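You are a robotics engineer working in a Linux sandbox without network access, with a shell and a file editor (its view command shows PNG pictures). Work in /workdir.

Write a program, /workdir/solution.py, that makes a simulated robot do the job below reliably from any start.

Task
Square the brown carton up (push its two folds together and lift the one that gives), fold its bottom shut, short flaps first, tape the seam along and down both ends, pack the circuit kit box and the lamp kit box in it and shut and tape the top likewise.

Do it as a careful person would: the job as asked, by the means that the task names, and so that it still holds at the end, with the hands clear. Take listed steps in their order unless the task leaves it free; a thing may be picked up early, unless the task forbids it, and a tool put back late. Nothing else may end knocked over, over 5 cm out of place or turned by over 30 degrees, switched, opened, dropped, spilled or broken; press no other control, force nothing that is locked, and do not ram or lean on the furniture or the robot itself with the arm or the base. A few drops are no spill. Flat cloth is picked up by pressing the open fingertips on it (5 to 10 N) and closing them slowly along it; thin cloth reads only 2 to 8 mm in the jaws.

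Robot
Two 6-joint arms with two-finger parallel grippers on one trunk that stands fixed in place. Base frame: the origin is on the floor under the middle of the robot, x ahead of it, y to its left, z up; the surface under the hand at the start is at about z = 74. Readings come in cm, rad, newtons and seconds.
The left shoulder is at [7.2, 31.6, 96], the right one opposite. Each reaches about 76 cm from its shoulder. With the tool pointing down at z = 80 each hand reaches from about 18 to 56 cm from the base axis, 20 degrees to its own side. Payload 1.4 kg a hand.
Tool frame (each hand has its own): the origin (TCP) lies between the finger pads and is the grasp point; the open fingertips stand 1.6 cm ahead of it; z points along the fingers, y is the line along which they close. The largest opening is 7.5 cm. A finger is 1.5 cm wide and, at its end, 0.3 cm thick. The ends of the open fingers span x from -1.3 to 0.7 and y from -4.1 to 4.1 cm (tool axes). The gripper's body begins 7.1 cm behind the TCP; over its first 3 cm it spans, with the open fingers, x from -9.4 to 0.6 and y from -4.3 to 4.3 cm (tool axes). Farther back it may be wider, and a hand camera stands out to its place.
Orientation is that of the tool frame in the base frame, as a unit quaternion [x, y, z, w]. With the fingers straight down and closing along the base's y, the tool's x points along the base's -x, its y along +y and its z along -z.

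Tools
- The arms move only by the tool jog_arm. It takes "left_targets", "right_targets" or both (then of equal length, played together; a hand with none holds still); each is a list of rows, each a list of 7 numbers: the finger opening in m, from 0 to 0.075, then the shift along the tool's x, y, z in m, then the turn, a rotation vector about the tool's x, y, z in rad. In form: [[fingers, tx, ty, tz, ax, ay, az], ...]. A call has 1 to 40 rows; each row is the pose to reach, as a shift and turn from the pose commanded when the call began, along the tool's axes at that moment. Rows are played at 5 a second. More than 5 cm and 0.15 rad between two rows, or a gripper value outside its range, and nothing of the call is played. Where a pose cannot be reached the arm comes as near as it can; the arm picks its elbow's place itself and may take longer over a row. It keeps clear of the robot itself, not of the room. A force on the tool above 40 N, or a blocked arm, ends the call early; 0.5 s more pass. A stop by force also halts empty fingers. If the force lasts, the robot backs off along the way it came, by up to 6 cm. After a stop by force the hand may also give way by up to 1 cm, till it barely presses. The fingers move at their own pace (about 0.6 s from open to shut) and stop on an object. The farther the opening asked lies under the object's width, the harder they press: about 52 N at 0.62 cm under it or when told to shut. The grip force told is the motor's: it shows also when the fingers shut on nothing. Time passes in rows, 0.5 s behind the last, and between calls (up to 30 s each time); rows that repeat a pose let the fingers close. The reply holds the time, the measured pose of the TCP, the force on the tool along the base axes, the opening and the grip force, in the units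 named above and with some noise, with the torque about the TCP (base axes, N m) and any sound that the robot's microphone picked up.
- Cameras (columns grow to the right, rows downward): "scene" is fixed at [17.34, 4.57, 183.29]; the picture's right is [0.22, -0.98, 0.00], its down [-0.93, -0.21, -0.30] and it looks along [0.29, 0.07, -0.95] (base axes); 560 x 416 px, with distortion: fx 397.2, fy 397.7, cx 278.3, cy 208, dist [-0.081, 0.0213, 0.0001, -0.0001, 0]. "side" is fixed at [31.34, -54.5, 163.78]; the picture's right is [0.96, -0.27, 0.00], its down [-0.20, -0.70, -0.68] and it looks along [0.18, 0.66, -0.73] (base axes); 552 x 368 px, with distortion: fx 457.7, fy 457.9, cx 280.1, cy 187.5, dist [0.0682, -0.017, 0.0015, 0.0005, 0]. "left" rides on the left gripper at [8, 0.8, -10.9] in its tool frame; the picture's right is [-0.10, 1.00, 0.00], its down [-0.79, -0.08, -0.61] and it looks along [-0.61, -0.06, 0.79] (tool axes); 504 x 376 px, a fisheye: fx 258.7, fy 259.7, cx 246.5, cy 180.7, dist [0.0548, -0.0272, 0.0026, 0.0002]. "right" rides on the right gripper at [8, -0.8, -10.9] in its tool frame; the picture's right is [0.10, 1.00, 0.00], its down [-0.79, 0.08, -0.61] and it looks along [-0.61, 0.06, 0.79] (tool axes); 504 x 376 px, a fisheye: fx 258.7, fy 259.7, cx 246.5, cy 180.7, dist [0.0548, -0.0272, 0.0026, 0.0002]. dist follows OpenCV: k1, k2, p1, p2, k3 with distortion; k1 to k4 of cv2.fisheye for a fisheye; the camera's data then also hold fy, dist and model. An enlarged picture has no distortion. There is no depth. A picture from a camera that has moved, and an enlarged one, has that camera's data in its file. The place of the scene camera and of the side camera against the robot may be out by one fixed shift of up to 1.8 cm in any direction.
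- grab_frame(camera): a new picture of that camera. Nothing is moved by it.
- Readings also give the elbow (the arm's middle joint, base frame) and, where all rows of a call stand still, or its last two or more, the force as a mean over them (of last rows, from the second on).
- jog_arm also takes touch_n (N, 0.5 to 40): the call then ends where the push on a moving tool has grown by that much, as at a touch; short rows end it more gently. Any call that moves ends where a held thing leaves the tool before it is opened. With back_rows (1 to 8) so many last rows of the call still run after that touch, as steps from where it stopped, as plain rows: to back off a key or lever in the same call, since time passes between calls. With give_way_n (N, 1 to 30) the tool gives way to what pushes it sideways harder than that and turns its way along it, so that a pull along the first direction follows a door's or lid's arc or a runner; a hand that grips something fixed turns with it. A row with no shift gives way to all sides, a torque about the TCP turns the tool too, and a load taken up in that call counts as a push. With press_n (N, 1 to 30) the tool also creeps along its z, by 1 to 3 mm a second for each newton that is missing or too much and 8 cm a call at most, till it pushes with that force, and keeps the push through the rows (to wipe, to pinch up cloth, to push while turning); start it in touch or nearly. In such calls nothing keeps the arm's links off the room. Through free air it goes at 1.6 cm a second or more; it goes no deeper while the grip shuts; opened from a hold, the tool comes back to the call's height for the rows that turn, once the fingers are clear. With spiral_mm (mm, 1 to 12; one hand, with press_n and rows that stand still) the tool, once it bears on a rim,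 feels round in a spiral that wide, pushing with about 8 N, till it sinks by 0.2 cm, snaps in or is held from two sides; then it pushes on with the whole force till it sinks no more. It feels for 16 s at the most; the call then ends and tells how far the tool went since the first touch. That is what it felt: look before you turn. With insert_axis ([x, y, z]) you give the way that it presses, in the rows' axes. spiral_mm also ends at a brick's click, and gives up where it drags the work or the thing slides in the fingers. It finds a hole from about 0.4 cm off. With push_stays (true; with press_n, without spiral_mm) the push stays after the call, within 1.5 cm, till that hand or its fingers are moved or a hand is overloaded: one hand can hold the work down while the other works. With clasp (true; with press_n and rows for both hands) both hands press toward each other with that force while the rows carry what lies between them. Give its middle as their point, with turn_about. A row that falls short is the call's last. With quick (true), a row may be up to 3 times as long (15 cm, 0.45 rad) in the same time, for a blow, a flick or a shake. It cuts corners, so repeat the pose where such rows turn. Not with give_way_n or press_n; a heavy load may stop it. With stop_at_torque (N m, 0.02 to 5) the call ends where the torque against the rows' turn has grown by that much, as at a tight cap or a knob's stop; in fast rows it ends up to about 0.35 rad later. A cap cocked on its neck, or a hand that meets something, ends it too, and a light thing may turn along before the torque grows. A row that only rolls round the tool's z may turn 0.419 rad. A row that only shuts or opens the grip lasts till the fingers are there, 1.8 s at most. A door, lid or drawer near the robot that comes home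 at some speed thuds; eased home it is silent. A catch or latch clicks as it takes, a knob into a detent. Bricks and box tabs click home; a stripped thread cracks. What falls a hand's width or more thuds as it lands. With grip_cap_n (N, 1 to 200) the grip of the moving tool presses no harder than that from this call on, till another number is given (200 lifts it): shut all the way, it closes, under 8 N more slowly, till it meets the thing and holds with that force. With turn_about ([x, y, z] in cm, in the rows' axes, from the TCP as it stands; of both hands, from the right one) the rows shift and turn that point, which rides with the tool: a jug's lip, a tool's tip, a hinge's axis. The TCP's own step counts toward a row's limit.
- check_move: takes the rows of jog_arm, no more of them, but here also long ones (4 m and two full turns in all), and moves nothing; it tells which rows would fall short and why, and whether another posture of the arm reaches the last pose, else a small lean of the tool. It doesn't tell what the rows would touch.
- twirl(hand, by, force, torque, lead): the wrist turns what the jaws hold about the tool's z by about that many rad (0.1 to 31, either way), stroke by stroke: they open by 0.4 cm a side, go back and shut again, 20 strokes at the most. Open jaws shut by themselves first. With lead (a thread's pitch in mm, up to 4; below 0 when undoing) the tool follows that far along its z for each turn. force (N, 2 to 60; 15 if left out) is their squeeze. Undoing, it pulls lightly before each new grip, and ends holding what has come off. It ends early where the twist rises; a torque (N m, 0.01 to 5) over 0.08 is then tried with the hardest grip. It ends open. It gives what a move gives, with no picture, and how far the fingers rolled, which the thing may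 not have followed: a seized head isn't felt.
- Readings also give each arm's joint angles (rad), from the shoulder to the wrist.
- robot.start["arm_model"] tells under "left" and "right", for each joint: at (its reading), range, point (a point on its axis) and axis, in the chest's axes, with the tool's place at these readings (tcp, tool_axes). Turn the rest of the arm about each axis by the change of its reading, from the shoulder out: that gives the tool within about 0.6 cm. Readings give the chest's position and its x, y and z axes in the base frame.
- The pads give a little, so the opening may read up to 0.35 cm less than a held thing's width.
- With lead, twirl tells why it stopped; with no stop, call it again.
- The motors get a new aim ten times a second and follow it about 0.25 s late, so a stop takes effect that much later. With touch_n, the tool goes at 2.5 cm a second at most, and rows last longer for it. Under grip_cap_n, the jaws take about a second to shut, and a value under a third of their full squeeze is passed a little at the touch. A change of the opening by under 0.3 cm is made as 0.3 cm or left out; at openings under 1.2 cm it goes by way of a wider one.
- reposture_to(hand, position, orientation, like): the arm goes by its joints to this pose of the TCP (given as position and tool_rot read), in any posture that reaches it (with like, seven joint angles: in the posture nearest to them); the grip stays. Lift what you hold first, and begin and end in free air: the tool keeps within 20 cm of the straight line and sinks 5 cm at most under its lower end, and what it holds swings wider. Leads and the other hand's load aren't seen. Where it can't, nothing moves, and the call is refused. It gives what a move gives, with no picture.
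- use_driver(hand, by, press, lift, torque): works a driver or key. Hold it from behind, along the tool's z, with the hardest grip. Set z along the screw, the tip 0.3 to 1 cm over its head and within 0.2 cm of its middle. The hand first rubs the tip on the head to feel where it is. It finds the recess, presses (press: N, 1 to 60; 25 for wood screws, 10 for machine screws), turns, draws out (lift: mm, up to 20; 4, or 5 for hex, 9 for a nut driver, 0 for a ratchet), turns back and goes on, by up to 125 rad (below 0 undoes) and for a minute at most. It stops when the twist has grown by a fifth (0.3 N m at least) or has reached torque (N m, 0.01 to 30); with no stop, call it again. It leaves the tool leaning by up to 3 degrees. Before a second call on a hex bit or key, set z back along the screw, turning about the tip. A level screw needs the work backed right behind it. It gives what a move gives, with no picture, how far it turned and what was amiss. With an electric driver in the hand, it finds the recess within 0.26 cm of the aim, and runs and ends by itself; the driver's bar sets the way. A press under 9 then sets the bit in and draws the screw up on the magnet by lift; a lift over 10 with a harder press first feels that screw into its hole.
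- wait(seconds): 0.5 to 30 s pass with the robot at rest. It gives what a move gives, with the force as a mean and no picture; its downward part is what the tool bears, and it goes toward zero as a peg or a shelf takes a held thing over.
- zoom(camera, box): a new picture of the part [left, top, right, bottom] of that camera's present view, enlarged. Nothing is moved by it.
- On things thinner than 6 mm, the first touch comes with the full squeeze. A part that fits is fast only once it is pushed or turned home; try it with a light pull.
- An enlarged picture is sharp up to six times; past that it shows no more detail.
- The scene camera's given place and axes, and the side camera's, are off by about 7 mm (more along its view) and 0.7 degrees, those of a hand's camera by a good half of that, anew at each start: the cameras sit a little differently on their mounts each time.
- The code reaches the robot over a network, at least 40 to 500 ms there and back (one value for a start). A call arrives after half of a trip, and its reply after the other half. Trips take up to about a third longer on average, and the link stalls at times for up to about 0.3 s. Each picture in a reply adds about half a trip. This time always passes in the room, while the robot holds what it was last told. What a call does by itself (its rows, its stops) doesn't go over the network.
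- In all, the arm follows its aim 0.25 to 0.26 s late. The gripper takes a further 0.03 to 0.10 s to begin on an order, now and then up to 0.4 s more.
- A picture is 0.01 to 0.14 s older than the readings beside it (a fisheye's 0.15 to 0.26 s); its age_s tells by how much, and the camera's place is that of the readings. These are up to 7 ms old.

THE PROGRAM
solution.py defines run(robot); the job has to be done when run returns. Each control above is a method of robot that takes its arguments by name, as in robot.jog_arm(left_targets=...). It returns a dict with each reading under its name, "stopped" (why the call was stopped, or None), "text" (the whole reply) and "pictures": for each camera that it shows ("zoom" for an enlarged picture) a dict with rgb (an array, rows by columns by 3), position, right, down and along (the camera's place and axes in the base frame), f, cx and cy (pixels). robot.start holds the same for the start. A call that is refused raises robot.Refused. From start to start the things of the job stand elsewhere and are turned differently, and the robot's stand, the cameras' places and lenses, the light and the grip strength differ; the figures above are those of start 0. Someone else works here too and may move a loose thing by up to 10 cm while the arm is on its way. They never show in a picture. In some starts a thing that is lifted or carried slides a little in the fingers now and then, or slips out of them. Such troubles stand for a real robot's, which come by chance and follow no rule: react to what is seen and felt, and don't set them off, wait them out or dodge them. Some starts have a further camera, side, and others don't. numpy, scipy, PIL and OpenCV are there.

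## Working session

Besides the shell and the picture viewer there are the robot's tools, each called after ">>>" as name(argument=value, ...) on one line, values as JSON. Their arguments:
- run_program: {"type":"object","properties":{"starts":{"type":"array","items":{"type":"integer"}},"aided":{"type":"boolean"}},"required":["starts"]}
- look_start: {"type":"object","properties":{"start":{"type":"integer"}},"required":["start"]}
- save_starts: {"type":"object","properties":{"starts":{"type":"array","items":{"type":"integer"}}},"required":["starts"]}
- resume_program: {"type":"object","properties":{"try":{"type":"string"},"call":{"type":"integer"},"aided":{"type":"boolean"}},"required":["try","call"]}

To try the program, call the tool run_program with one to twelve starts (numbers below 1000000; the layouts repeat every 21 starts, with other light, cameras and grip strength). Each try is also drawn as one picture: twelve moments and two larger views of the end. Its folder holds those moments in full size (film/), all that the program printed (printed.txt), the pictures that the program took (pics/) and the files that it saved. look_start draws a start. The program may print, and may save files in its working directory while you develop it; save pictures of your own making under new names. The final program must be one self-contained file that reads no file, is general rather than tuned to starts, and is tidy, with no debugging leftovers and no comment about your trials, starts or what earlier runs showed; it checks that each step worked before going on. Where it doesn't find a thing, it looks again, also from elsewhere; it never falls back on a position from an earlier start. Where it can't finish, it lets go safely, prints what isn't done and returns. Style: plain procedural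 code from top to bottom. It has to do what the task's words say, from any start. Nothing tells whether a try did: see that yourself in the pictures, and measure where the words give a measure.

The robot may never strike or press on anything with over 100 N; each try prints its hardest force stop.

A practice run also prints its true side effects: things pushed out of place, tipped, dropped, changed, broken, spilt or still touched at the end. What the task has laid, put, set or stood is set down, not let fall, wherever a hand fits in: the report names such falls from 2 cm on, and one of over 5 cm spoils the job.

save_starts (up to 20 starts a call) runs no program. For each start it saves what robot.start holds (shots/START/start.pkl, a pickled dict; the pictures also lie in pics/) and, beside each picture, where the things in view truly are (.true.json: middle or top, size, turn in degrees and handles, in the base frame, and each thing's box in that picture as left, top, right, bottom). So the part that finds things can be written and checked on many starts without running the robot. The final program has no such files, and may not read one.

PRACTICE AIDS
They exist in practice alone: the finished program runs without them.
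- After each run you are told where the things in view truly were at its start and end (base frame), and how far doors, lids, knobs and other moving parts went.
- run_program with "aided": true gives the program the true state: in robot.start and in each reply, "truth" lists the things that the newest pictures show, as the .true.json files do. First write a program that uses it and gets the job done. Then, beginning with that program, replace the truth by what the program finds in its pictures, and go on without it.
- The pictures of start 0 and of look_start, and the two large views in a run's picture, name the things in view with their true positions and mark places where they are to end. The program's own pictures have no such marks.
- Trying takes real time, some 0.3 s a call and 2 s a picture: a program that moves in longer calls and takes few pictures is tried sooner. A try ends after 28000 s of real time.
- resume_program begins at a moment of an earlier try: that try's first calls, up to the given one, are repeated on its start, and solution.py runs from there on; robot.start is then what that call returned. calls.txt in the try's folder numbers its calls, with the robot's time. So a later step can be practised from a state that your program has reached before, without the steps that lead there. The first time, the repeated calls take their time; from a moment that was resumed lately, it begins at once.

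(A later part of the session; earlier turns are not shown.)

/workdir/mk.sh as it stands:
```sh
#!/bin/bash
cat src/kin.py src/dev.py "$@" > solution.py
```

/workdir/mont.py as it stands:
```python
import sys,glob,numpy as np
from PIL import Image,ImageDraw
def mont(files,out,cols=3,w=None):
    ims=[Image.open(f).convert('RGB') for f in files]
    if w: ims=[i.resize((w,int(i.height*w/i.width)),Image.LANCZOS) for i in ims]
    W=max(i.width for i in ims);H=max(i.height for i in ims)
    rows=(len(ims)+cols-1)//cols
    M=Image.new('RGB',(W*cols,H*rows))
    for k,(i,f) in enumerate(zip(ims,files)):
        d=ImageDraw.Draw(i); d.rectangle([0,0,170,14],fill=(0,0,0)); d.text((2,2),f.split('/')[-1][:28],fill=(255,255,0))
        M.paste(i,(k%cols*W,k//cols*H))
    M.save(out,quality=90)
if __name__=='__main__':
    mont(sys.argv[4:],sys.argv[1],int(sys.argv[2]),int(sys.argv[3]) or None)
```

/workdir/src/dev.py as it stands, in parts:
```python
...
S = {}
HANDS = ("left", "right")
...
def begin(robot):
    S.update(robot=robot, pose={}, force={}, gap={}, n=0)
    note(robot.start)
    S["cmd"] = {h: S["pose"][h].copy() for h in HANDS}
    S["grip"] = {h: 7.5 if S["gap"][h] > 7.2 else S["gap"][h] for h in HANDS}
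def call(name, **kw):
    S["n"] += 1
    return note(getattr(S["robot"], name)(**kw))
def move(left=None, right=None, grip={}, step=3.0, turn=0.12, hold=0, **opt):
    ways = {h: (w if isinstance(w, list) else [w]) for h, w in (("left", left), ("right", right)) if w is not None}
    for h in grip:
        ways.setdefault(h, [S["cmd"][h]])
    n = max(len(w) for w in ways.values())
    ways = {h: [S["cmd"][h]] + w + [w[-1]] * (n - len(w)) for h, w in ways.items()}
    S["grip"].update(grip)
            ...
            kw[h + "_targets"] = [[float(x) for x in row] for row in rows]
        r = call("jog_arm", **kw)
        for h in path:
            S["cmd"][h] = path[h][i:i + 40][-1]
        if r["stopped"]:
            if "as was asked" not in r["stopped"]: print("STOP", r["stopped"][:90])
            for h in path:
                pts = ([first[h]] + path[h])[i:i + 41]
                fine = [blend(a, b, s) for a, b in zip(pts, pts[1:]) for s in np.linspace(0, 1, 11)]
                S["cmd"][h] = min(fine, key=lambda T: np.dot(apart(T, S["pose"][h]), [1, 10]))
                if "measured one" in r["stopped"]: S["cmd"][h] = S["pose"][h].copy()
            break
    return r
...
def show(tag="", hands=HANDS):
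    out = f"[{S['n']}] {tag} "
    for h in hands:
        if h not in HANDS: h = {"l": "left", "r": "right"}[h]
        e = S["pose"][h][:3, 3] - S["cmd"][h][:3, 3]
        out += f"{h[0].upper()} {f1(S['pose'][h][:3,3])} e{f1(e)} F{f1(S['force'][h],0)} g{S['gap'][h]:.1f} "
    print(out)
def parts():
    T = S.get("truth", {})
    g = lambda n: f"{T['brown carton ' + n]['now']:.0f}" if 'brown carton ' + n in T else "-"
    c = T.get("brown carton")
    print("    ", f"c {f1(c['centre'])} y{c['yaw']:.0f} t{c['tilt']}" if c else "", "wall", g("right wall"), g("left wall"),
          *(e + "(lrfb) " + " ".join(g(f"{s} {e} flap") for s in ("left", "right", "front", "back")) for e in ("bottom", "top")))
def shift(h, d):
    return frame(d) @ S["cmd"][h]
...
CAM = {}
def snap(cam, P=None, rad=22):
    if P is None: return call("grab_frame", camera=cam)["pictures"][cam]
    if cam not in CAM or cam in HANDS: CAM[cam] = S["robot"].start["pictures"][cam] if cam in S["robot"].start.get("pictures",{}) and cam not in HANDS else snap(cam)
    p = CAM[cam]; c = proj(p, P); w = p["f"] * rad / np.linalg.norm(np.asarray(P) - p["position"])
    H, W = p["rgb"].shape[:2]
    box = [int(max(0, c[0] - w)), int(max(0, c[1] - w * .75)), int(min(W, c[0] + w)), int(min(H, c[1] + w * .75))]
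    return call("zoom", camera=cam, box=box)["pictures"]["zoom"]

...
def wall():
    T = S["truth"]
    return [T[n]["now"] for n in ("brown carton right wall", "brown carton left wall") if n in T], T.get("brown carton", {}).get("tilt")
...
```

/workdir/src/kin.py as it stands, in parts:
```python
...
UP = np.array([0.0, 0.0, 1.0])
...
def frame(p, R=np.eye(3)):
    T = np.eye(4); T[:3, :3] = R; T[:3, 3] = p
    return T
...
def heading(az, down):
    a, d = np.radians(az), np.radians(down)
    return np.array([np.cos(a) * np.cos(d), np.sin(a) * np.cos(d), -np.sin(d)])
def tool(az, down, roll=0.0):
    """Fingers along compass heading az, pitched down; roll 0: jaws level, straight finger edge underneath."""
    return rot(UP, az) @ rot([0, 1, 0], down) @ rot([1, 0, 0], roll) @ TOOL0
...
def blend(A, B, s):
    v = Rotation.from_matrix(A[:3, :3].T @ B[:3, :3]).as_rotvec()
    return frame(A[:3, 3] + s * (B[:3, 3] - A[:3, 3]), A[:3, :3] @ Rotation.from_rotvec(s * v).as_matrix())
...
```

View /workdir/v/a.jpg

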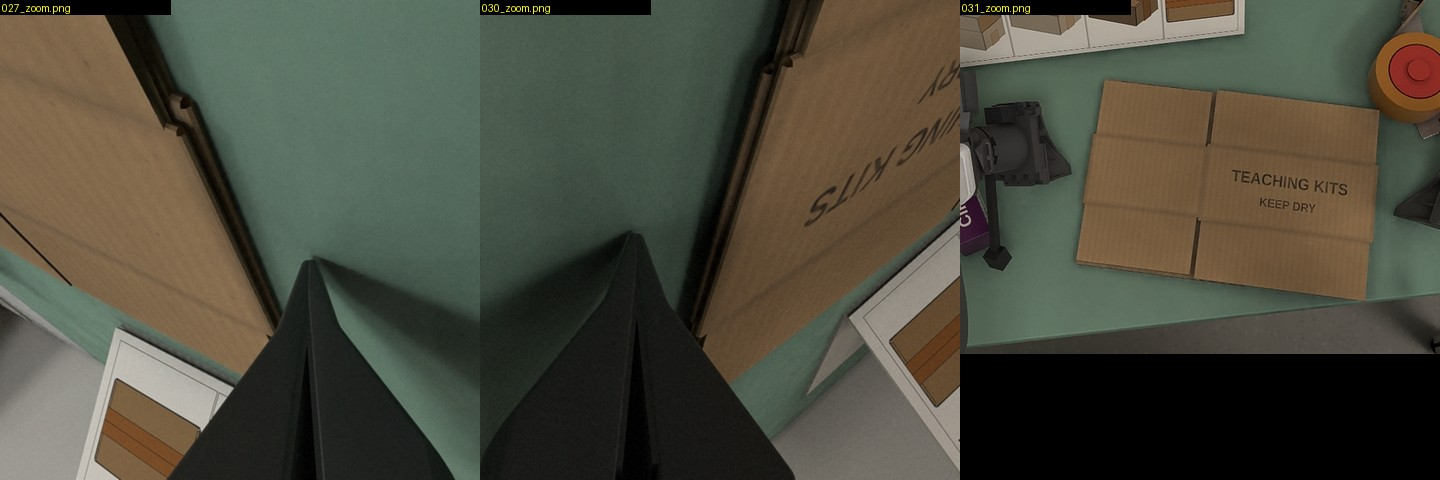

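```bash
cd /workdir; python3 - <<'E'
s=open('src/dev.py').read()
s=s.replace('''for s in np.linspace(0, 1, 11)]
''','''for s in np.linspace(0, 1, 11)] + [blend(pts[0], pts[1], s) for s in np.linspace(-6, 0, 31)]
''')
open('src/dev.py','w').write(s)
E
cat > e6.py <<'E'
def run(robot):
    begin(robot)
    o=np.array([48,4.7,74.]); u=heading(-104,0)
    snap('scene')
    move(left=shift('left',1.5*u+[0,0,0.05]),right=shift('right',-1.5*u+[0,0,0.2]),step=0.5,hold=1)
    for k in range(7):
        r=move(left=shift('left',.8*u),right=shift('right',-.8*u),step=0.4,hold=3); show(f'push {wall()}')
        if k==3: snap('left',o-11*u,5);snap('right',o+26*u,5);snap('scene')
        if wall()[0][0]>8 or r['stopped']: break
    snap('left',o-11*u,5);snap('right',o+26*u,5);snap('scene')
    for k in range(4):
        r=move(right=shift('right',[0,0,.5]),step=0.25,hold=3); show(f'lift {wall()}')
    snap('right',o+26*u,5)
E
./mk.sh e6.py
```

```text
(no output)
```

>>> resume_program(try="runs/012_start2", call=20, aided=true)

```text
start 2: the program ran to its end; ended at 58 s after 22 calls; force stops 1, the hardest at 51 N; side effects: carton is still touched; carton right is still touched; picture: runs/013_start2/film.png
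truly, at the start (base frame, cm): brown carton middle [48.0, 4.7, 74.2], turned -104.0 degrees; circuit kit box middle [49.1, 32.3, 77.2], turned 18.0 degrees; brown carton inside top [43.6, 5.8, 81.8], turned -104.0 degrees; lamp kit box middle [45.8, 46.6, 77.2], turned -130.0 degrees; red tape gun middle [54.0, -29.7, 76.9], turned 16.0 degrees; brown carton right bottom flap middle [35.2, -11.1, 74.4], turned to -0.0 degrees (shut 90.0, open 0.0); brown carton right wall middle [43.4, -13.2, 74.4], turned to 2.0 degrees (shut 90.0, open 0.0); brown carton back bottom flap middle [35.7, -7.6, 75.1], turned to 0.0 degrees (shut 90.0, open 0.0); brown carton back wall middle [44.3, -9.8, 75.1], turned to 178.0 degrees (shut 90.0, open 0.0); brown carton back top flap middle [52.9, -12.0, 75.1], turned to 0.0 degrees (shut 90.0, open 0.0); scrap tray middle [56.5, -63.0, 75.5], turned -90.0 degrees
truly, at the end (base frame, cm): brown carton middle [48.3, 4.6, 74.6], turned -105.0 degrees; circuit kit box middle [49.1, 32.3, 77.2], turned 18.0 degrees; brown carton inside top [44.1, 6.1, 82.3], turned -105.0 degrees; lamp kit box middle [45.8, 46.6, 77.2], turned -130.0 degrees; brown carton left wall middle [49.2, 8.1, 75.1], turned to 2.0 degrees (shut 90.0, open 0.0); brown carton right wall middle [43.6, -13.2, 75.6], turned to 2.0 degrees (shut 90.0, open 0.0); brown carton left bottom flap middle [41.0, 10.2, 75.1], turned to 0.0 degrees (shut 90.0, open 0.0); brown carton right bottom flap middle [35.4, -11.1, 75.6], turned to -0.0 degrees (shut 90.0, open 0.0); brown carton back wall middle [44.5, -9.8, 76.1], turned to 178.0 degrees (shut 90.0, open 0.0); brown carton left top flap middle [57.4, 5.9, 75.1], turned to 0.0 degrees (shut 90.0, open 0.0); brown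 carton front bottom flap middle [39.7, 6.9, 74.6], turned to 0.0 degrees (shut 90.0, open 0.0); brown carton back bottom flap middle [35.9, -7.5, 76.1], turned to 0.0 degrees (shut 90.0, open 0.0); brown carton front top flap middle [56.9, 2.4, 74.6], turned to 0.1 degrees (shut 90.0, open 0.0); brown carton back top flap middle [53.1, -12.1, 76.1], turned to 0.0 degrees (shut 90.0, open 0.0); red tape gun middle [54.0, -29.7, 76.9], turned 16.0 degrees; carton leaflet middle [76.5, 13.9, 87.3], turned -89.0 degrees
truly, parts that move: brown carton right bottom flap turns from 90 (shut) to 0 (open) degrees: -0 at the start, -0 to -0 on the way, -0 at the end; brown carton right wall turns from 90 (shut) to 0 (open) degrees: 2 at the start, 2 to 2 on the way, 2 at the end; brown carton back bottom flap turns from 90 (shut) to 0 (open) degrees: 0 at the start, 0 to 0 on the way, 0 at the end; brown carton back wall turns from 90 (shut) to 0 (open) degrees: 178 at the start, 178 to 178 on the way, 178 at the end; brown carton back top flap turns from 90 (shut) to 0 (open) degrees: 0 at the start, 0 to 0 on the way, 0 at the end; brown carton left bottom flap turns from 90 (shut) to 0 (open) degrees: 0 at the start, 0 to 0 on the way, 0 at the end; brown carton left wall turns from 90 (shut) to 0 (open) degrees: 2 at the start, 2 to 2 on the way, 2 at the end; brown carton front bottom flap turns from 90 (shut) to 0 (open) degrees: 0 at the start, 0 to 0 on the way, 0 at the end
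```

```bash
cd /workdir; d=$(ls -d runs/* | tail -1); echo $d; cat $d/log.txt $d/printed.txt; python3 mont.py v/a.jpg 3 480 $(ls $d/pics/*zoom.png | tail -5); tail -1 $d/calls.txt
```

```text
runs/013_start2
[3] push ([2.0, 2.0], 0) L 50.1,16.7,75.1 e0.0,0.2,-0.1 F5,3,-2 g0.0 R 40.4,-21.5,74.7 e-0.1,-0.1,-0.2 F-3,-1,4 g0.0 
[4] push ([2.0, 2.0], 0) L 49.9,16.3,75.1 e0.0,0.5,-0.2 F5,7,0 g0.0 R 40.5,-21.2,74.7 e-0.2,-0.6,-0.2 F-8,-13,11 g0.0 
[5] push ([2.0, 2.0], 0) L 49.9,16.1,75.0 e0.2,1.2,-0.2 F3,11,5 g0.0 R 40.5,-21.1,74.6 e-0.4,-1.2,-0.3 F-16,-25,26 g0.0 
STOP stopped in row 2 (right hand): the force on the tool passed its limit at 51 N (the reading
[6] push ([2.0, 2.0], 0) L 50.5,16.6,75.0 e0.0,0.0,0.0 F-4,2,2 g0.0 R 40.6,-21.0,74.8 e0.0,0.0,0.0 F-2,-1,2 g0.0 
[17] lift ([2.0, 2.0], 0) L 50.4,16.6,75.0 e-0.1,-0.1,0.0 F-4,2,3 g0.0 R 40.4,-21.1,74.9 e-0.2,-0.1,-0.4 F2,0,-3 g0.0 
[18] lift ([2.0, 2.0], 1) L 50.4,16.6,75.0 e-0.1,-0.1,0.0 F-2,3,3 g0.0 R 40.4,-21.1,75.3 e-0.2,-0.1,-0.5 F2,-2,-5 g0.0 
[19] lift ([2.0, 2.0], 2) L 50.4,16.6,75.0 e-0.1,-0.1,0.0 F-3,3,4 g0.0 R 40.4,-21.1,75.9 e-0.2,-0.1,-0.4 F1,-1,-4 g0.0 
[20] lift ([2.0, 2.0], 2) L 50.4,16.6,75.0 e-0.1,-0.1,0.0 F-2,2,3 g0.0 R 40.4,-21.1,76.4 e-0.1,-0.1,-0.4 F-1,-0,-4 g0.0 
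42 57.7 s zoom
```

View /workdir/v/a.jpg

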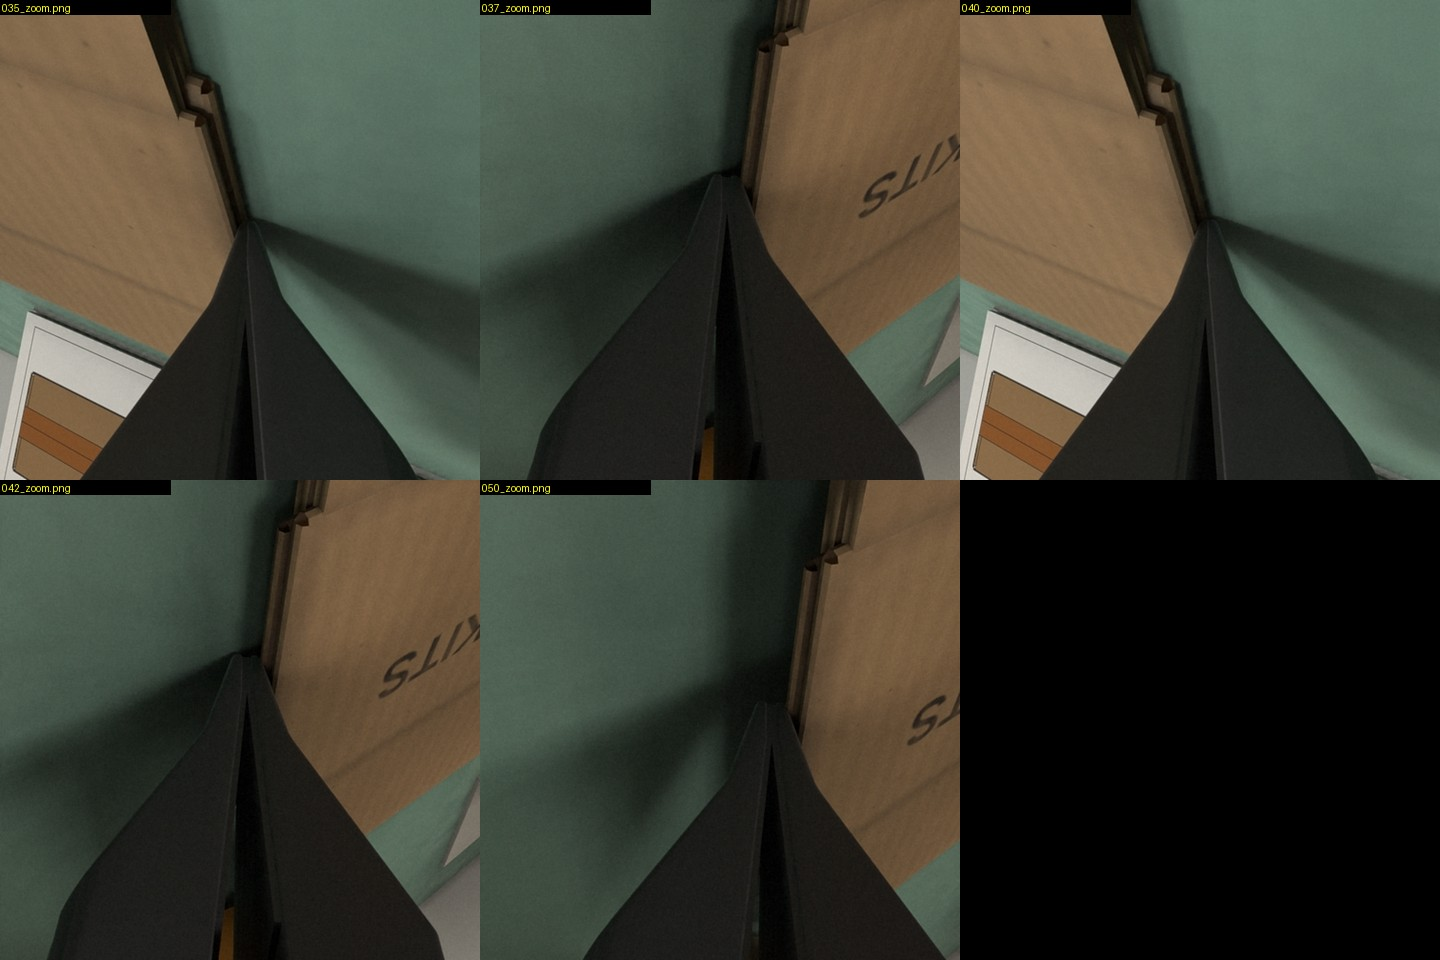

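```bash
cd /workdir; cat > e6.py <<'E'
def run(robot):
    begin(robot)
    o=np.array([48,4.7,74.]); u=heading(-104,0)
    snap('scene')
    L0,R0=S['cmd']['left'].copy(),S['cmd']['right'].copy()
    for hl,hr in ((0.1,0.6),(0.1,0.35),(0.25,0.75)):
        move(left=frame(1.5*u+[0,0,hl])@L0,right=frame(-1.5*u+[0,0,hr])@R0,step=0.5,hold=1)
        move(left=shift('left',1.3*u),right=shift('right',-1.3*u),step=0.4,hold=3); show(f'{hl} {hr} meet {wall()}')
        snap('left',o-11*u,4);snap('right',o+26*u,4);snap('scene')
        for k in range(5):
            r=move(left=shift('left',.7*u+[0,0,.45]),right=shift('right',-.7*u+[0,0,.55]),step=0.4,hold=3); show(f'push {wall()}')
            if wall()[0][0]>8 or r['stopped'] or np.linalg.norm(S['force']['right'])>28: break
        if wall()[0][0]>8: break
        move(left=frame(1.5*u+[0,0,hl])@L0,right=frame(-1.5*u+[0,0,hr])@R0,step=0.5,hold=1)
        move(left=frame([0,0,hl])@L0,right=frame([0,0,hr])@R0,step=0.5,hold=1)
E
./mk.sh e6.py
```

```text
(no output)
```

>>> resume_program(try="runs/012_start2", call=20, aided=true)

```text
start 2: the program ran to its end; ended at 98 s after 43 calls; force stops 0; side effects: none; picture: runs/014_start2/film.png
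truly, at the start (base frame, cm): brown carton middle [48.0, 4.7, 74.2], turned -104.0 degrees; circuit kit box middle [49.1, 32.3, 77.2], turned 18.0 degrees; brown carton inside top [43.6, 5.8, 81.8], turned -104.0 degrees; lamp kit box middle [45.8, 46.6, 77.2], turned -130.0 degrees; red tape gun middle [54.0, -29.7, 76.9], turned 16.0 degrees; brown carton right bottom flap middle [35.2, -11.1, 74.4], turned to -0.0 degrees (shut 90.0, open 0.0); brown carton right wall middle [43.4, -13.2, 74.4], turned to 2.0 degrees (shut 90.0, open 0.0); brown carton back bottom flap middle [35.7, -7.6, 75.1], turned to 0.0 degrees (shut 90.0, open 0.0); brown carton back wall middle [44.3, -9.8, 75.1], turned to 178.0 degrees (shut 90.0, open 0.0); brown carton back top flap middle [52.9, -12.0, 75.1], turned to 0.0 degrees (shut 90.0, open 0.0); scrap tray middle [56.5, -63.0, 75.5], turned -90.0 degrees
truly, at the end (base frame, cm): brown carton middle [48.5, 4.4, 74.2], turned -104.0 degrees; circuit kit box middle [49.1, 32.3, 77.2], turned 18.0 degrees; brown carton inside top [44.2, 5.5, 81.8], turned -104.0 degrees; lamp kit box middle [45.8, 46.6, 77.2], turned -130.0 degrees; brown carton left wall middle [49.4, 7.8, 74.8], turned to 2.0 degrees (shut 90.0, open 0.0); brown carton right wall middle [43.9, -13.5, 74.4], turned to 2.0 degrees (shut 90.0, open 0.0); brown carton left bottom flap middle [41.1, 9.9, 74.8], turned to 0.0 degrees (shut 90.0, open 0.0); brown carton right bottom flap middle [35.7, -11.4, 74.5], turned to 0.3 degrees (shut 90.0, open 0.0); brown carton back wall middle [44.8, -10.1, 75.1], turned to 178.0 degrees (shut 90.0, open 0.0); brown carton left top flap middle [57.6, 5.7, 74.8], turned to -0.0 degrees (shut 90.0, open 0.0); brown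 carton front bottom flap middle [39.9, 6.6, 74.2], turned to 0.3 degrees (shut 90.0, open 0.0); brown carton back bottom flap middle [36.1, -7.9, 75.1], turned to 0.1 degrees (shut 90.0, open 0.0); red tape gun middle [54.1, -29.9, 76.9], turned 15.0 degrees; brown carton back top flap middle [53.4, -12.3, 75.1], turned to 0.1 degrees (shut 90.0, open 0.0); brown carton front top flap middle [57.1, 2.2, 74.2], turned to 0.4 degrees (shut 90.0, open 0.0); carton leaflet middle [76.5, 13.9, 87.3], turned -89.0 degrees
truly, parts that move: brown carton right bottom flap turns from 90 (shut) to 0 (open) degrees: -0 at the start, -0 to 0.3 on the way, 0.3 at the end; brown carton right wall turns from 90 (shut) to 0 (open) degrees: 2 at the start, 2 to 2 on the way, 2 at the end; brown carton back bottom flap turns from 90 (shut) to 0 (open) degrees: 0 at the start, 0 to 0.1 on the way, 0.1 at the end; brown carton back wall turns from 90 (shut) to 0 (open) degrees: 178 at the start, 178 to 178 on the way, 178 at the end; brown carton back top flap turns from 90 (shut) to 0 (open) degrees: 0 at the start, 0 to 0.1 on the way, 0.1 at the end; brown carton left wall turns from 90 (shut) to 0 (open) degrees: 2 at the start, 2 to 2 on the way, 2 at the end; brown carton left bottom flap turns from 90 (shut) to 0 (open) degrees: 0 at the start, 0 to 0 on the way, 0 at the end; brown carton left top flap turns from 90 (shut) to 0 (open) degrees: 0 at the start, 0 to 0 on the way, -0 at the end
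```

```bash
cd /workdir; d=$(ls -d runs/* | tail -1); echo $d; cat $d/log.txt $d/printed.txt; python3 mont.py v/a.jpg 4 360 $(ls $d/pics/*zoom.png | tail -6); tail -1 $d/calls.txt
```

```text
runs/014_start2
[3] 0.1 0.6 meet ([2.0, 2.0], 0) L 49.9,16.4,75.1 e-0.0,0.4,-0.2 F5,4,-2 g0.0 R 40.4,-21.3,74.9 e-0.3,-0.4,-0.5 F-2,-3,2 g0.0 
[9] push ([2.0, 2.0], 0) L 49.9,16.3,75.1 e0.1,0.9,-0.6 F5,6,-2 g0.0 R 40.5,-21.2,74.9 e-0.3,-1.0,-1.0 F0,-5,-4 g0.0 
[10] push ([2.0, 2.0], 0) L 50.2,16.3,75.3 e0.6,1.6,-0.9 F7,8,-5 g0.0 R 40.6,-20.9,75.1 e-0.4,-1.4,-1.4 F-2,-7,-5 g0.0 
[11] push ([2.0, 2.0], 1) L 50.5,16.2,75.4 e1.0,2.2,-1.2 F4,10,-1 g0.0 R 40.6,-20.7,75.3 e-0.5,-1.8,-1.6 F-3,-10,-4 g0.0 
[12] push ([2.0, 2.0], 1) L 50.7,16.1,75.6 e1.4,2.8,-1.5 F4,13,-2 g0.0 R 40.7,-20.5,75.4 e-0.6,-2.3,-2.1 F-4,-13,-3 g0.0 
[13] push ([2.0, 2.0], 1) L 51.0,16.0,75.9 e1.9,3.4,-1.6 F9,14,-4 g0.0 R 40.6,-20.4,75.7 e-0.9,-2.9,-2.4 F-4,-15,-4 g0.0 
[17] 0.1 0.35 meet ([2.0, 2.0], 0) L 50.0,16.5,75.1 e0.0,0.5,-0.2 F5,5,-1 g0.0 R 40.5,-21.2,74.8 e-0.1,-0.3,-0.3 F-3,-4,4 g0.0 
[23] push ([2.0, 2.0], 0) L 50.0,16.4,75.1 e0.2,1.0,-0.6 F7,7,-2 g0.0 R 40.5,-21.1,74.8 e-0.3,-0.8,-0.8 F-1,-7,-1 g0.0 
[24] push ([2.0, 2.0], 0) L 50.2,16.4,75.3 e0.6,1.7,-0.9 F6,8,-4 g0.0 R 40.6,-20.9,74.9 e-0.4,-1.3,-1.3 F-3,-8,-5 g0.0 
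[25] push ([2.0, 2.0], 1) L 50.5,16.3,75.5 e1.1,2.3,-1.2 F6,10,0 g0.0 R 40.6,-20.7,75.0 e-0.5,-1.8,-1.7 F-3,-10,-5 g0.0 
[26] push ([2.0, 2.0], 1) L 50.7,16.1,75.7 e1.4,2.8,-1.4 F8,12,-4 g0.0 R 40.6,-20.6,75.2 e-0.7,-2.4,-2.1 F-5,-11,-5 g0.0 
[27] push ([2.0, 2.0], 1) L 51.0,15.9,76.0 e1.9,3.3,-1.5 F10,15,-2 g0.0 R 40.5,-20.4,75.4 e-1.0,-2.9,-2.4 F-4,-14,-5 g0.0 
[31] 0.25 0.75 meet ([2.0, 2.0], 0) L 50.0,16.4,75.2 e0.1,0.3,-0.3 F5,3,-2 g0.0 R 40.4,-21.4,75.0 e-0.2,-0.5,-0.5 F-1,-2,0 g0.0 
[37] push ([2.0, 2.0], 0) L 50.2,16.3,75.2 e0.4,0.9,-0.7 F7,5,-4 g0.0 R 40.5,-21.2,75.0 e-0.3,-0.9,-1.0 F-1,-4,-4 g0.0 
[38] push ([2.0, 2.0], 1) L 50.3,16.3,75.4 e0.7,1.6,-0.9 F6,7,-4 g0.0 R 40.6,-21.0,75.2 e-0.3,-1.4,-1.4 F-3,-7,-4 g0.0 
[39] push ([2.0, 2.0], 2) L 50.5,16.2,75.7 e1.1,2.2,-1.1 F7,10,1 g0.0 R 40.7,-20.8,75.5 e-0.5,-1.9,-1.7 F1,-10,-4 g0.0 
[40] push ([2.0, 2.0], 3) L 50.6,16.1,76.0 e1.4,2.8,-1.3 F8,12,-2 g0.0 R 40.6,-20.6,75.6 e-0.7,-2.4,-2.0 F-4,-12,-5 g0.0 
[41] push ([2.0, 2.0], 3) L 50.9,15.9,76.2 e1.8,3.3,-1.5 F8,14,-4 g0.0 R 40.5,-20.5,75.8 e-0.9,-3.0,-2.4 F-4,-15,-4 g0.0 
63 97.8 s jog_arm
```

View /workdir/v/a.jpg

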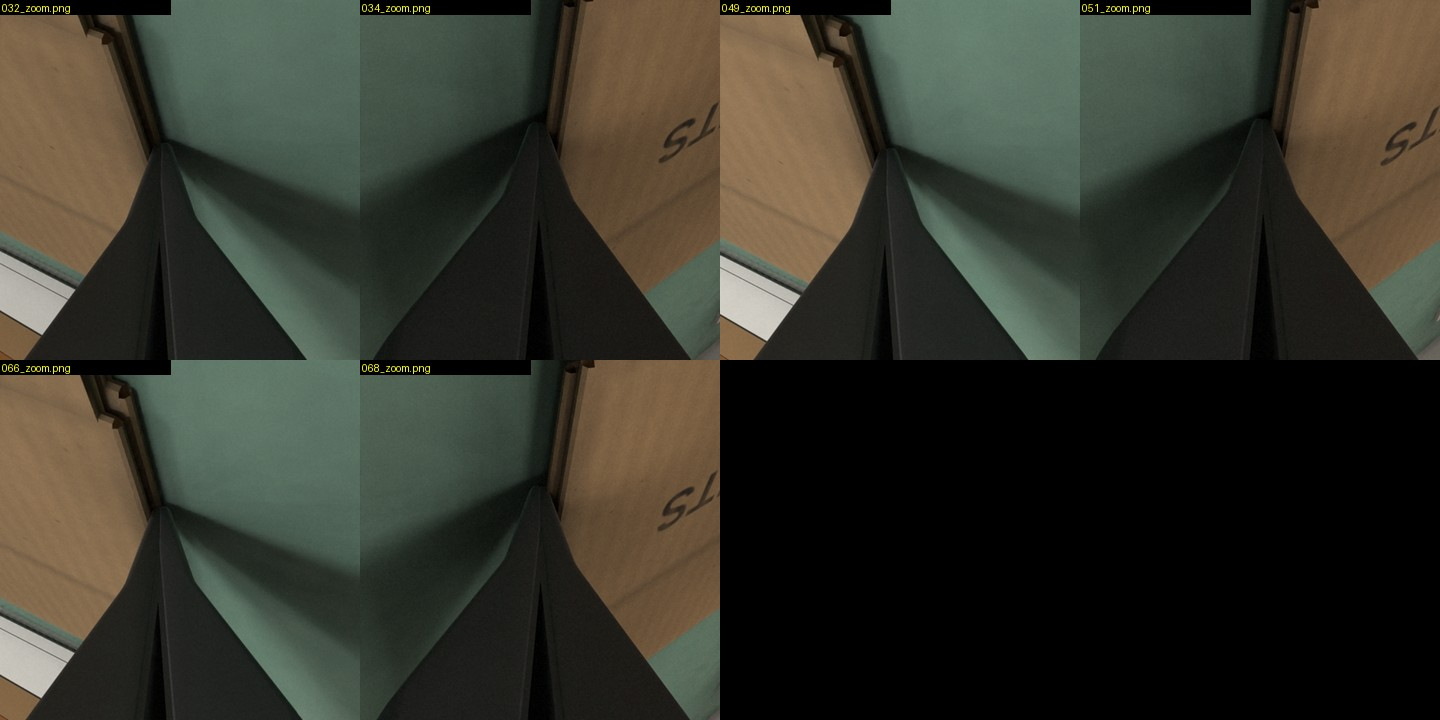

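```bash
cd /workdir; cat >> src/dev.py <<'E'
def settle(want, n=3, tol=0.08):
    for _ in range(n):
        err = {h: np.asarray(p) - S["pose"][h][:3, 3] for h, p in want.items()}
        if max(np.abs(e).max() for e in err.values()) < tol: break
        move(**{h: shift(h, e) for h, e in err.items()}, step=.5, hold=2)
E
cat > e6.py <<'E'
def run(robot):
    begin(robot)
    o=np.array([48,4.7,74.]); u=heading(-104,0)
    snap('scene')
    L0,R0=S['cmd']['left'].copy(),S['cmd']['right'].copy()
    for hl,hr in ((0.1,0.5),(0.1,0.75),(0.3,0.6),(0.1,1.0)):
        move(left=frame(1.*u+[0,0,hl])@L0,right=frame(-1.*u+[0,0,hr])@R0,step=0.5,hold=1)
        settle(dict(left=L0[:3,3]+1.*u+[0,0,hl],right=R0[:3,3]-1.*u+[0,0,hr]))
        move(left=shift('left',1.6*u),right=shift('right',-1.6*u),step=0.4,hold=3); show(f'{hl} {hr} meet {wall()}')
        snap('right',o+26*u,3);snap('scene')
        for k in range(4):
            r=move(left=shift('left',1.6*u+[-.6,0,.9]),right=shift('right',-1.6*u+[0.3,0,1.2]),step=0.4,hold=3)
            if wall()[0][0]>8 or r['stopped'] or np.linalg.norm(S['force']['right'])>28: break
        show(f'push {wall()}')
        if wall()[0][0]>8: break
        move(left=frame(1.5*u+[0,0,hl])@L0,right=frame(-1.5*u+[0,0,hr])@R0,step=0.5,hold=1)
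        move(left=frame([0,0,hl])@L0,right=frame([0,0,hr])@R0,step=0.5,hold=1)
E
./mk.sh e6.py
```

```text
(no output)
```

>>> resume_program(try="runs/012_start2", call=20, aided=true)

```text
start 2: the program ran to its end; ended at 81 s after 26 calls; force stops 0; side effects: carton is still touched; carton right is still touched; carton back is still touched; carton left is still touched; picture: runs/015_start2/film.png
truly, at the start (base frame, cm): brown carton middle [48.0, 4.7, 74.2], turned -104.0 degrees; circuit kit box middle [49.1, 32.3, 77.2], turned 18.0 degrees; brown carton inside top [43.6, 5.8, 81.8], turned -104.0 degrees; lamp kit box middle [45.8, 46.6, 77.2], turned -130.0 degrees; red tape gun middle [54.0, -29.7, 76.9], turned 16.0 degrees; brown carton right bottom flap middle [35.2, -11.1, 74.4], turned to -0.0 degrees (shut 90.0, open 0.0); brown carton right wall middle [43.4, -13.2, 74.4], turned to 2.0 degrees (shut 90.0, open 0.0); brown carton back bottom flap middle [35.7, -7.6, 75.1], turned to 0.0 degrees (shut 90.0, open 0.0); brown carton back wall middle [44.3, -9.8, 75.1], turned to 178.0 degrees (shut 90.0, open 0.0); brown carton back top flap middle [52.9, -12.0, 75.1], turned to 0.0 degrees (shut 90.0, open 0.0); scrap tray middle [56.5, -63.0, 75.5], turned -90.0 degrees
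truly, at the end (base frame, cm): brown carton middle [48.0, 4.8, 74.8], turned -97.0 degrees; circuit kit box middle [49.1, 32.3, 77.2], turned 18.0 degrees; brown carton inside top [43.5, 4.9, 82.5], turned -97.0 degrees; lamp kit box middle [45.8, 46.6, 77.2], turned -130.0 degrees; brown carton left wall middle [48.4, 8.3, 76.7], turned to 9.9 degrees (shut 90.0, open 0.0); brown carton right wall middle [45.7, -13.5, 75.1], turned to 9.9 degrees (shut 90.0, open 0.0); brown carton right bottom flap middle [37.2, -12.4, 75.0], turned to -0.0 degrees (shut 90.0, open 0.0); brown carton left bottom flap middle [40.0, 9.4, 76.7], turned to 0.0 degrees (shut 90.0, open 0.0); brown carton back wall middle [46.1, -10.0, 76.9], turned to 170.1 degrees (shut 90.0, open 0.0); brown carton left top flap middle [56.9, 7.3, 76.7], turned to 0.0 degrees (shut 90.0, open 0.0); brown carton back bottom flap middle [37.3, -8.9, 76.9], turned to 0.0 degrees (shut 90.0, open 0.0); brown carton front bottom flap middle [39.2, 5.9, 74.8], turned to 0.0 degrees (shut 90.0, open 0.0); brown carton front top flap middle [56.8, 3.7, 74.8], turned to 0.1 degrees (shut 90.0, open 0.0); red tape gun middle [54.0, -30.1, 76.9], turned 17.0 degrees; brown carton back top flap middle [54.9, -11.1, 76.9], turned to 0.0 degrees (shut 90.0, open 0.0); carton leaflet middle [76.5, 13.9, 87.3], turned -89.0 degrees
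truly, parts that move: brown carton right bottom flap turns from 90 (shut) to 0 (open) degrees: -0 at the start, -0 to -0 on the way, -0 at the end; brown carton right wall turns from 90 (shut) to 0 (open) degrees: 2 at the start, 2 to 9.9 on the way, 9.9 at the end; brown carton back bottom flap turns from 90 (shut) to 0 (open) degrees: 0 at the start, 0 to 0 on the way, 0 at the end; brown carton back wall turns from 90 (shut) to 0 (open) degrees: 178 at the start, 170.1 to 178 on the way, 170.1 at the end; brown carton back top flap turns from 90 (shut) to 0 (open) degrees: 0 at the start, 0 to 0 on the way, 0 at the end; brown carton left wall turns from 90 (shut) to 0 (open) degrees: 2 at the start, 2 to 9.9 on the way, 9.9 at the end; brown carton left bottom flap turns from 90 (shut) to 0 (open) degrees: 0 at the start, 0 to 0 on the way, 0 at the end; brown carton left top flap turns from 90 (shut) to 0 (open) degrees: 0 at the start, 0 to 0 on the way, 0 at the end
```

```bash
cd /workdir; d=$(ls -d runs/* | tail -1); echo $d; cat $d/log.txt $d/printed.txt; python3 mont.py v/a.jpg 4 360 $(ls $d/pics/*zoom.png | tail -4); tail -1 $d/calls.txt
```

```text
runs/015_start2
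[5] 0.1 0.5 meet ([2.0, 2.0], 0) L 49.9,16.5,75.2 e-0.3,0.3,-0.3 F5,3,-2 g0.0 R 40.3,-21.4,75.1 e-0.3,-0.4,-0.5 F-0,-3,1 g0.0 
[12] push ([2.0, 2.0], 2) L 48.5,15.8,76.5 e2.3,5.9,-2.6 F10,25,-3 g0.0 R 42.5,-20.6,76.6 e-0.9,-5.8,-3.8 F-5,-25,-6 g0.0 
[19] 0.1 0.75 meet ([2.0, 2.0], 0) L 49.9,16.5,75.2 e-0.2,0.3,-0.3 F5,4,-1 g0.0 R 40.3,-21.3,75.5 e-0.2,-0.4,-0.5 F-1,-2,1 g0.0 
[26] push ([9.9, 9.9], 3) L 48.1,15.9,76.3 e2.0,5.9,-2.7 F10,25,-4 g0.0 R 42.8,-20.5,77.2 e-0.5,-5.8,-3.6 F-4,-25,-2 g0.0 
46 81.3 s jog_arm
```

View /workdir/v/a.jpg

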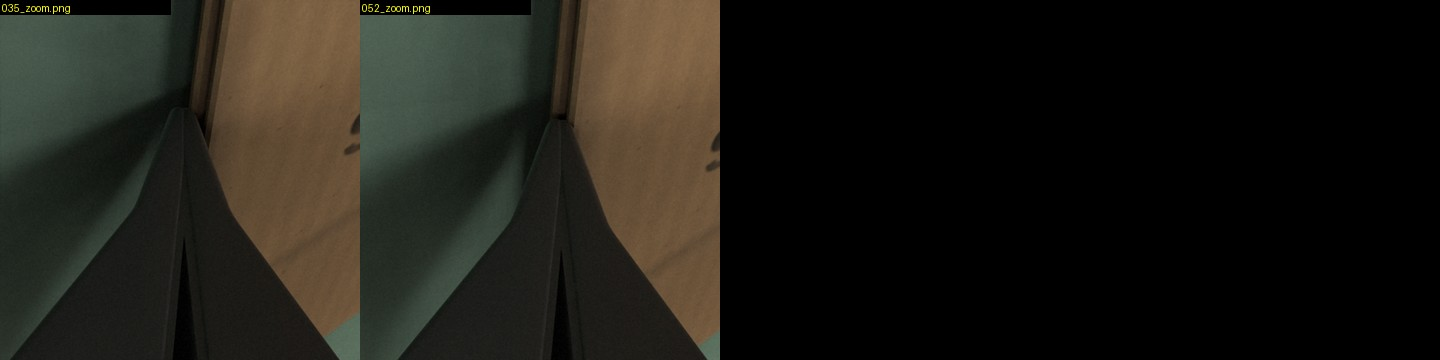

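```bash
cd /workdir
python3 - <<'E'
s=open('src/dev.py').read()
s=s.replace('''    S["grip"] = {h: 7.5 if S["gap"][h] > 7.2 else S["gap"][h] for h in HANDS}
''','''    S["grip"] = {h: 7.5 if S["gap"][h] > 7.2 else S["gap"][h] for h in HANDS}
    S["mem"] = {}
    if RESUME:
        import base64
        S.update(pickle.loads(base64.b64decode(RESUME)))
        CAM.update(S.get("cams", {}))
def record():
    with open("states.pkl", "ab") as f:
        pickle.dump({**{k: S[k] for k in ("n", "cmd", "grip", "mem")}, "cams": {c: {**p, "rgb": np.zeros(p["rgb"].shape[:2] + (0,))} for c, p in CAM.items()}}, f)
''').replace('''    S["n"] += 1
''','''    record()
    S["n"] += 1
''')
open('src/dev.py','w').write(s)
E
cat > mk.sh <<'E'
#!/bin/bash
python3 - "$@" <<'P'
import sys,pickle,base64,os
a=sys.argv[1:]; res=None
if len(a)>1:
    with open(a[1]+'/states.pkl','rb') as f:
        while True:
            try: st=pickle.load(f)
            except EOFError: break
            if st['n']==int(a[2]): res=base64.b64encode(pickle.dumps(st)).decode()
    assert res
src=''.join(open(f).read() for f in ['src/kin.py','src/dev.py']+[f for f in ['src/steps.py'] if os.path.exists(f)]+[a[0]])
src+=f'\nRESUME={res!r}\n_run=run\ndef run(robot):\n    try: _run(robot)\n    finally: record()\n'
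compile(src,'solution.py','exec'); open('solution.py','w').write(src)
P
E
cat > last.sh <<'E'
#!/bin/bash
d=$(ls -d runs/* | tail -1); echo $d; cat $d/log.txt $d/printed.txt 2>/dev/null; tail -1 $d/calls.txt
python3 mont.py v/a.jpg ${1:-3} ${2:-480} $(ls $d/pics/*zoom.png | tail -${3:-6})
E
cat > e7.py <<'E'
def run(robot):
    begin(robot); S['n']=46
    c=-104; RL=tool(c+35,48,-60); RR=tool(c+180-25,48,70)
    S['cmd']={'left':frame(S['pose']['left'][:3,3]-[2.0,5.9,-2.7],RL),'right':frame(S['pose']['right'][:3,3]-[-.5,-5.8,-3.6],RR)}
    u=heading(-97,0)
    snap('scene'); call('wait',seconds=2); parts()
    R0=S['cmd']['right'].copy(); L0=S['cmd']['left'].copy()
    for a,rel in ((20,0.1),(35,.4),(50,.55),(70,.6),(90,.6),(110,.6)):
        r=np.radians(a); r0=np.radians(10)
        d=-u*15*(np.cos(r0)-np.cos(r))+UP*15*(np.sin(r)-np.sin(r0))
        move(right=frame(d+rel*np.array([-.5,-5.8,-3.6]))@R0,left=frame(rel*np.array([2,5.9,-2.7]))@L0,step=.7,hold=2); show(f'a{a}'); parts()
        if a in(35,70,110): snap('scene',[47,0,80],28); snap('side',[47,0,80],28)
    move(right=shift('right',u*14+UP*2),step=1,hold=2); show('rel'); parts()
    call('wait',seconds=5); parts()
    snap('scene',[47,0,80],28); snap('side',[47,0,80],28)
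E
./mk.sh e7.py
```

```text
(no output)
```

>>> resume_program(try="runs/015_start2", call=46, aided=true)

```text
start 2: the program ran to its end; ended at 110 s after 20 calls; force stops 0; side effects: none; picture: runs/016_start2/film.png
truly, at the start (base frame, cm): brown carton middle [48.0, 4.7, 74.2], turned -104.0 degrees; circuit kit box middle [49.1, 32.3, 77.2], turned 18.0 degrees; brown carton inside top [43.6, 5.8, 81.8], turned -104.0 degrees; lamp kit box middle [45.8, 46.6, 77.2], turned -130.0 degrees; red tape gun middle [54.0, -29.7, 76.9], turned 16.0 degrees; brown carton right bottom flap middle [35.2, -11.1, 74.4], turned to -0.0 degrees (shut 90.0, open 0.0); brown carton right wall middle [43.4, -13.2, 74.4], turned to 2.0 degrees (shut 90.0, open 0.0); brown carton back bottom flap middle [35.7, -7.6, 75.1], turned to 0.0 degrees (shut 90.0, open 0.0); brown carton back wall middle [44.3, -9.8, 75.1], turned to 178.0 degrees (shut 90.0, open 0.0); brown carton back top flap middle [52.9, -12.0, 75.1], turned to 0.0 degrees (shut 90.0, open 0.0); scrap tray middle [56.5, -63.0, 75.5], turned -90.0 degrees
truly, at the end (base frame, cm): brown carton middle [44.6, 0.1, 74.2], turned -102.0 degrees; circuit kit box middle [49.1, 32.3, 77.2], turned 18.0 degrees; brown carton inside top [40.2, 1.1, 81.8], turned -102.0 degrees; lamp kit box middle [45.8, 46.6, 77.2], turned -130.0 degrees; brown carton left wall middle [46.2, 7.9, 81.2], turned to 64.0 degrees (shut 90.0, open 0.0); brown carton back wall middle [43.2, -6.3, 88.0], turned to 116.0 degrees (shut 90.0, open 0.0); brown carton back top flap middle [51.9, -8.1, 88.0], turned to 0.0 degrees (shut 90.0, open 0.0); brown carton left bottom flap middle [37.9, 9.6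, 81.2], turned to 0.0 degrees (shut 90.0, open 0.0); brown carton left top flap middle [54.5, 6.1, 81.2], turned to 0.0 degrees (shut 90.0, open 0.0); brown carton right wall middle [41.6, -14.0, 81.0], turned to 64.0 degrees (shut 90.0, open 0.0); brown carton back bottom flap middle [34.5, -4.4, 88.0], turned to 0.0 degrees (shut 90.0, open 0.0); brown carton right top flap middle [49.9, -15.7, 81.0], turned to -0.0 degrees (shut 90.0, open 0.0); brown carton right bottom flap middle [33.3, -12.2, 81.0], turned to -0.0 degrees (shut 90.0, open 0.0); brown carton front bottom flap middle [35.9, 2.0, 74.2], turned to 0.2 degrees (shut 90.0, open 0.0); red tape gun middle [54.0, -30.1, 76.9], turned 17.0 degrees; carton leaflet middle [76.5, 13.9, 87.3], turned -89.0 degrees
truly, parts that move: brown carton right bottom flap turns from 90 (shut) to 0 (open) degrees: -0 at the start, -0 to -0 on the way, -0 at the end; brown carton right wall turns from 90 (shut) to 0 (open) degrees: 2 at the start, 2 to 125.7 on the way, 64 at the end; brown carton back bottom flap turns from 90 (shut) to 0 (open) degrees: 0 at the start, 0 to 0 on the way, 0 at the end; brown carton back wall turns from 90 (shut) to 0 (open) degrees: 178 at the start, 54.3 to 178 on the way, 116 at the end; brown carton back top flap turns from 90 (shut) to 0 (open) degrees: 0 at the start, 0 to 0 on the way, 0 at the end; brown carton left wall turns from 90 (shut) to 0 (open) degrees: 2 at the start, 2 to 125.7 on the way, 64 at the end; brown carton left bottom flap turns from 90 (shut) to 0 (open) degrees: 0 at the start, 0 to 0 on the way, 0 at the end; brown carton left top flap turns from 90 (shut) to 0 (open) degrees: 0 at the start, 0 to 0 on the way, 0 at the end
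```

```bash
cd /workdir; ./last.sh 4 400 8
```

```text
runs/016_start2
     c 48.0,4.8,74.8 y-97 t3 wall 10 10 bottom(lrfb) 0 -0 0 0 top(lrfb) 0 - 0 0
[49] a20 L 48.1,16.1,76.3 e1.7,5.5,-2.5 F-2,20,1 g0.0 R 43.2,-20.1,79.6 e-0.1,-5.5,-3.3 F-4,-22,1 g0.0 
     c 48.1,4.8,74.8 y-96 t3 wall 20 20 bottom(lrfb) 0 -0 0 0 top(lrfb) 0 - 0 0
[50] a35 L 48.2,16.6,75.8 e1.2,4.2,-2.1 F-6,16,1 g0.0 R 44.5,-18.4,83.3 e1.1,-3.8,-2.0 F-5,-17,6 g0.0 
     c 48.4,5.1,74.6 y-94 t2 wall 36 36 bottom(lrfb) 0 -0 0 0 top(lrfb) 0 - 0 0
[55] a50 L 48.1,16.8,75.7 e0.8,3.6,-1.8 F-5,13,2 g0.0 R 45.5,-13.7,87.8 e1.9,-0.9,0.1 F-0,-10,9 g0.0 
     c 48.5,5.1,74.6 y-93 t2 wall 64 64 bottom(lrfb) 0 -0 0 0 top(lrfb) 0 - 0 0
[56] a70 L 47.3,14.3,76.8 e-0.1,0.7,-0.5 F-6,2,1 g0.0 R 44.5,-8.7,89.9 e0.4,-0.1,-0.3 F-4,-4,1 g0.0 
     c 47.4,2.0,75.3 y-93 t6 wall 100 100 bottom(lrfb) 0 -0 0 0 top(lrfb) 0 - 0 0
[59] a90 L 47.5,14.3,77.0 e0.1,0.8,-0.4 F-1,6,1 g0.0 R 44.2,-5.1,89.2 e-0.5,-1.5,-1.8 F-8,-9,-1 g0.0 
     c 44.6,-0.3,76.3 y-105 t8 wall 126 126 bottom(lrfb) 0 -0 0 0 top(lrfb) 0 - 1 0
[60] a110 L 47.3,13.8,77.2 e-0.0,0.3,-0.2 F-2,3,1 g0.0 R 45.6,1.4,89.8 e0.2,-0.1,-0.3 F-5,-5,2 g0.0 
     c 44.6,0.1,74.2 y-102 t0 wall 106 106 bottom(lrfb) 0 -0 0 0 top(lrfb) 0 - 1 0
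[63] rel L 47.3,13.7,77.3 e-0.1,0.2,-0.1 F-2,0,1 g0.0 R 44.2,-12.4,91.5 e0.5,-0.1,-0.6 F5,2,-0 g0.0 
     c 44.6,0.1,74.2 y-102 t0 wall 64 64 bottom(lrfb) 0 -0 0 0 top(lrfb) 0 -0 1 0
     c 44.6,0.1,74.2 y-102 t0 wall 64 64 bottom(lrfb) 0 -0 0 0 top(lrfb) 0 -0 1 0
66 109.8 s zoom
```

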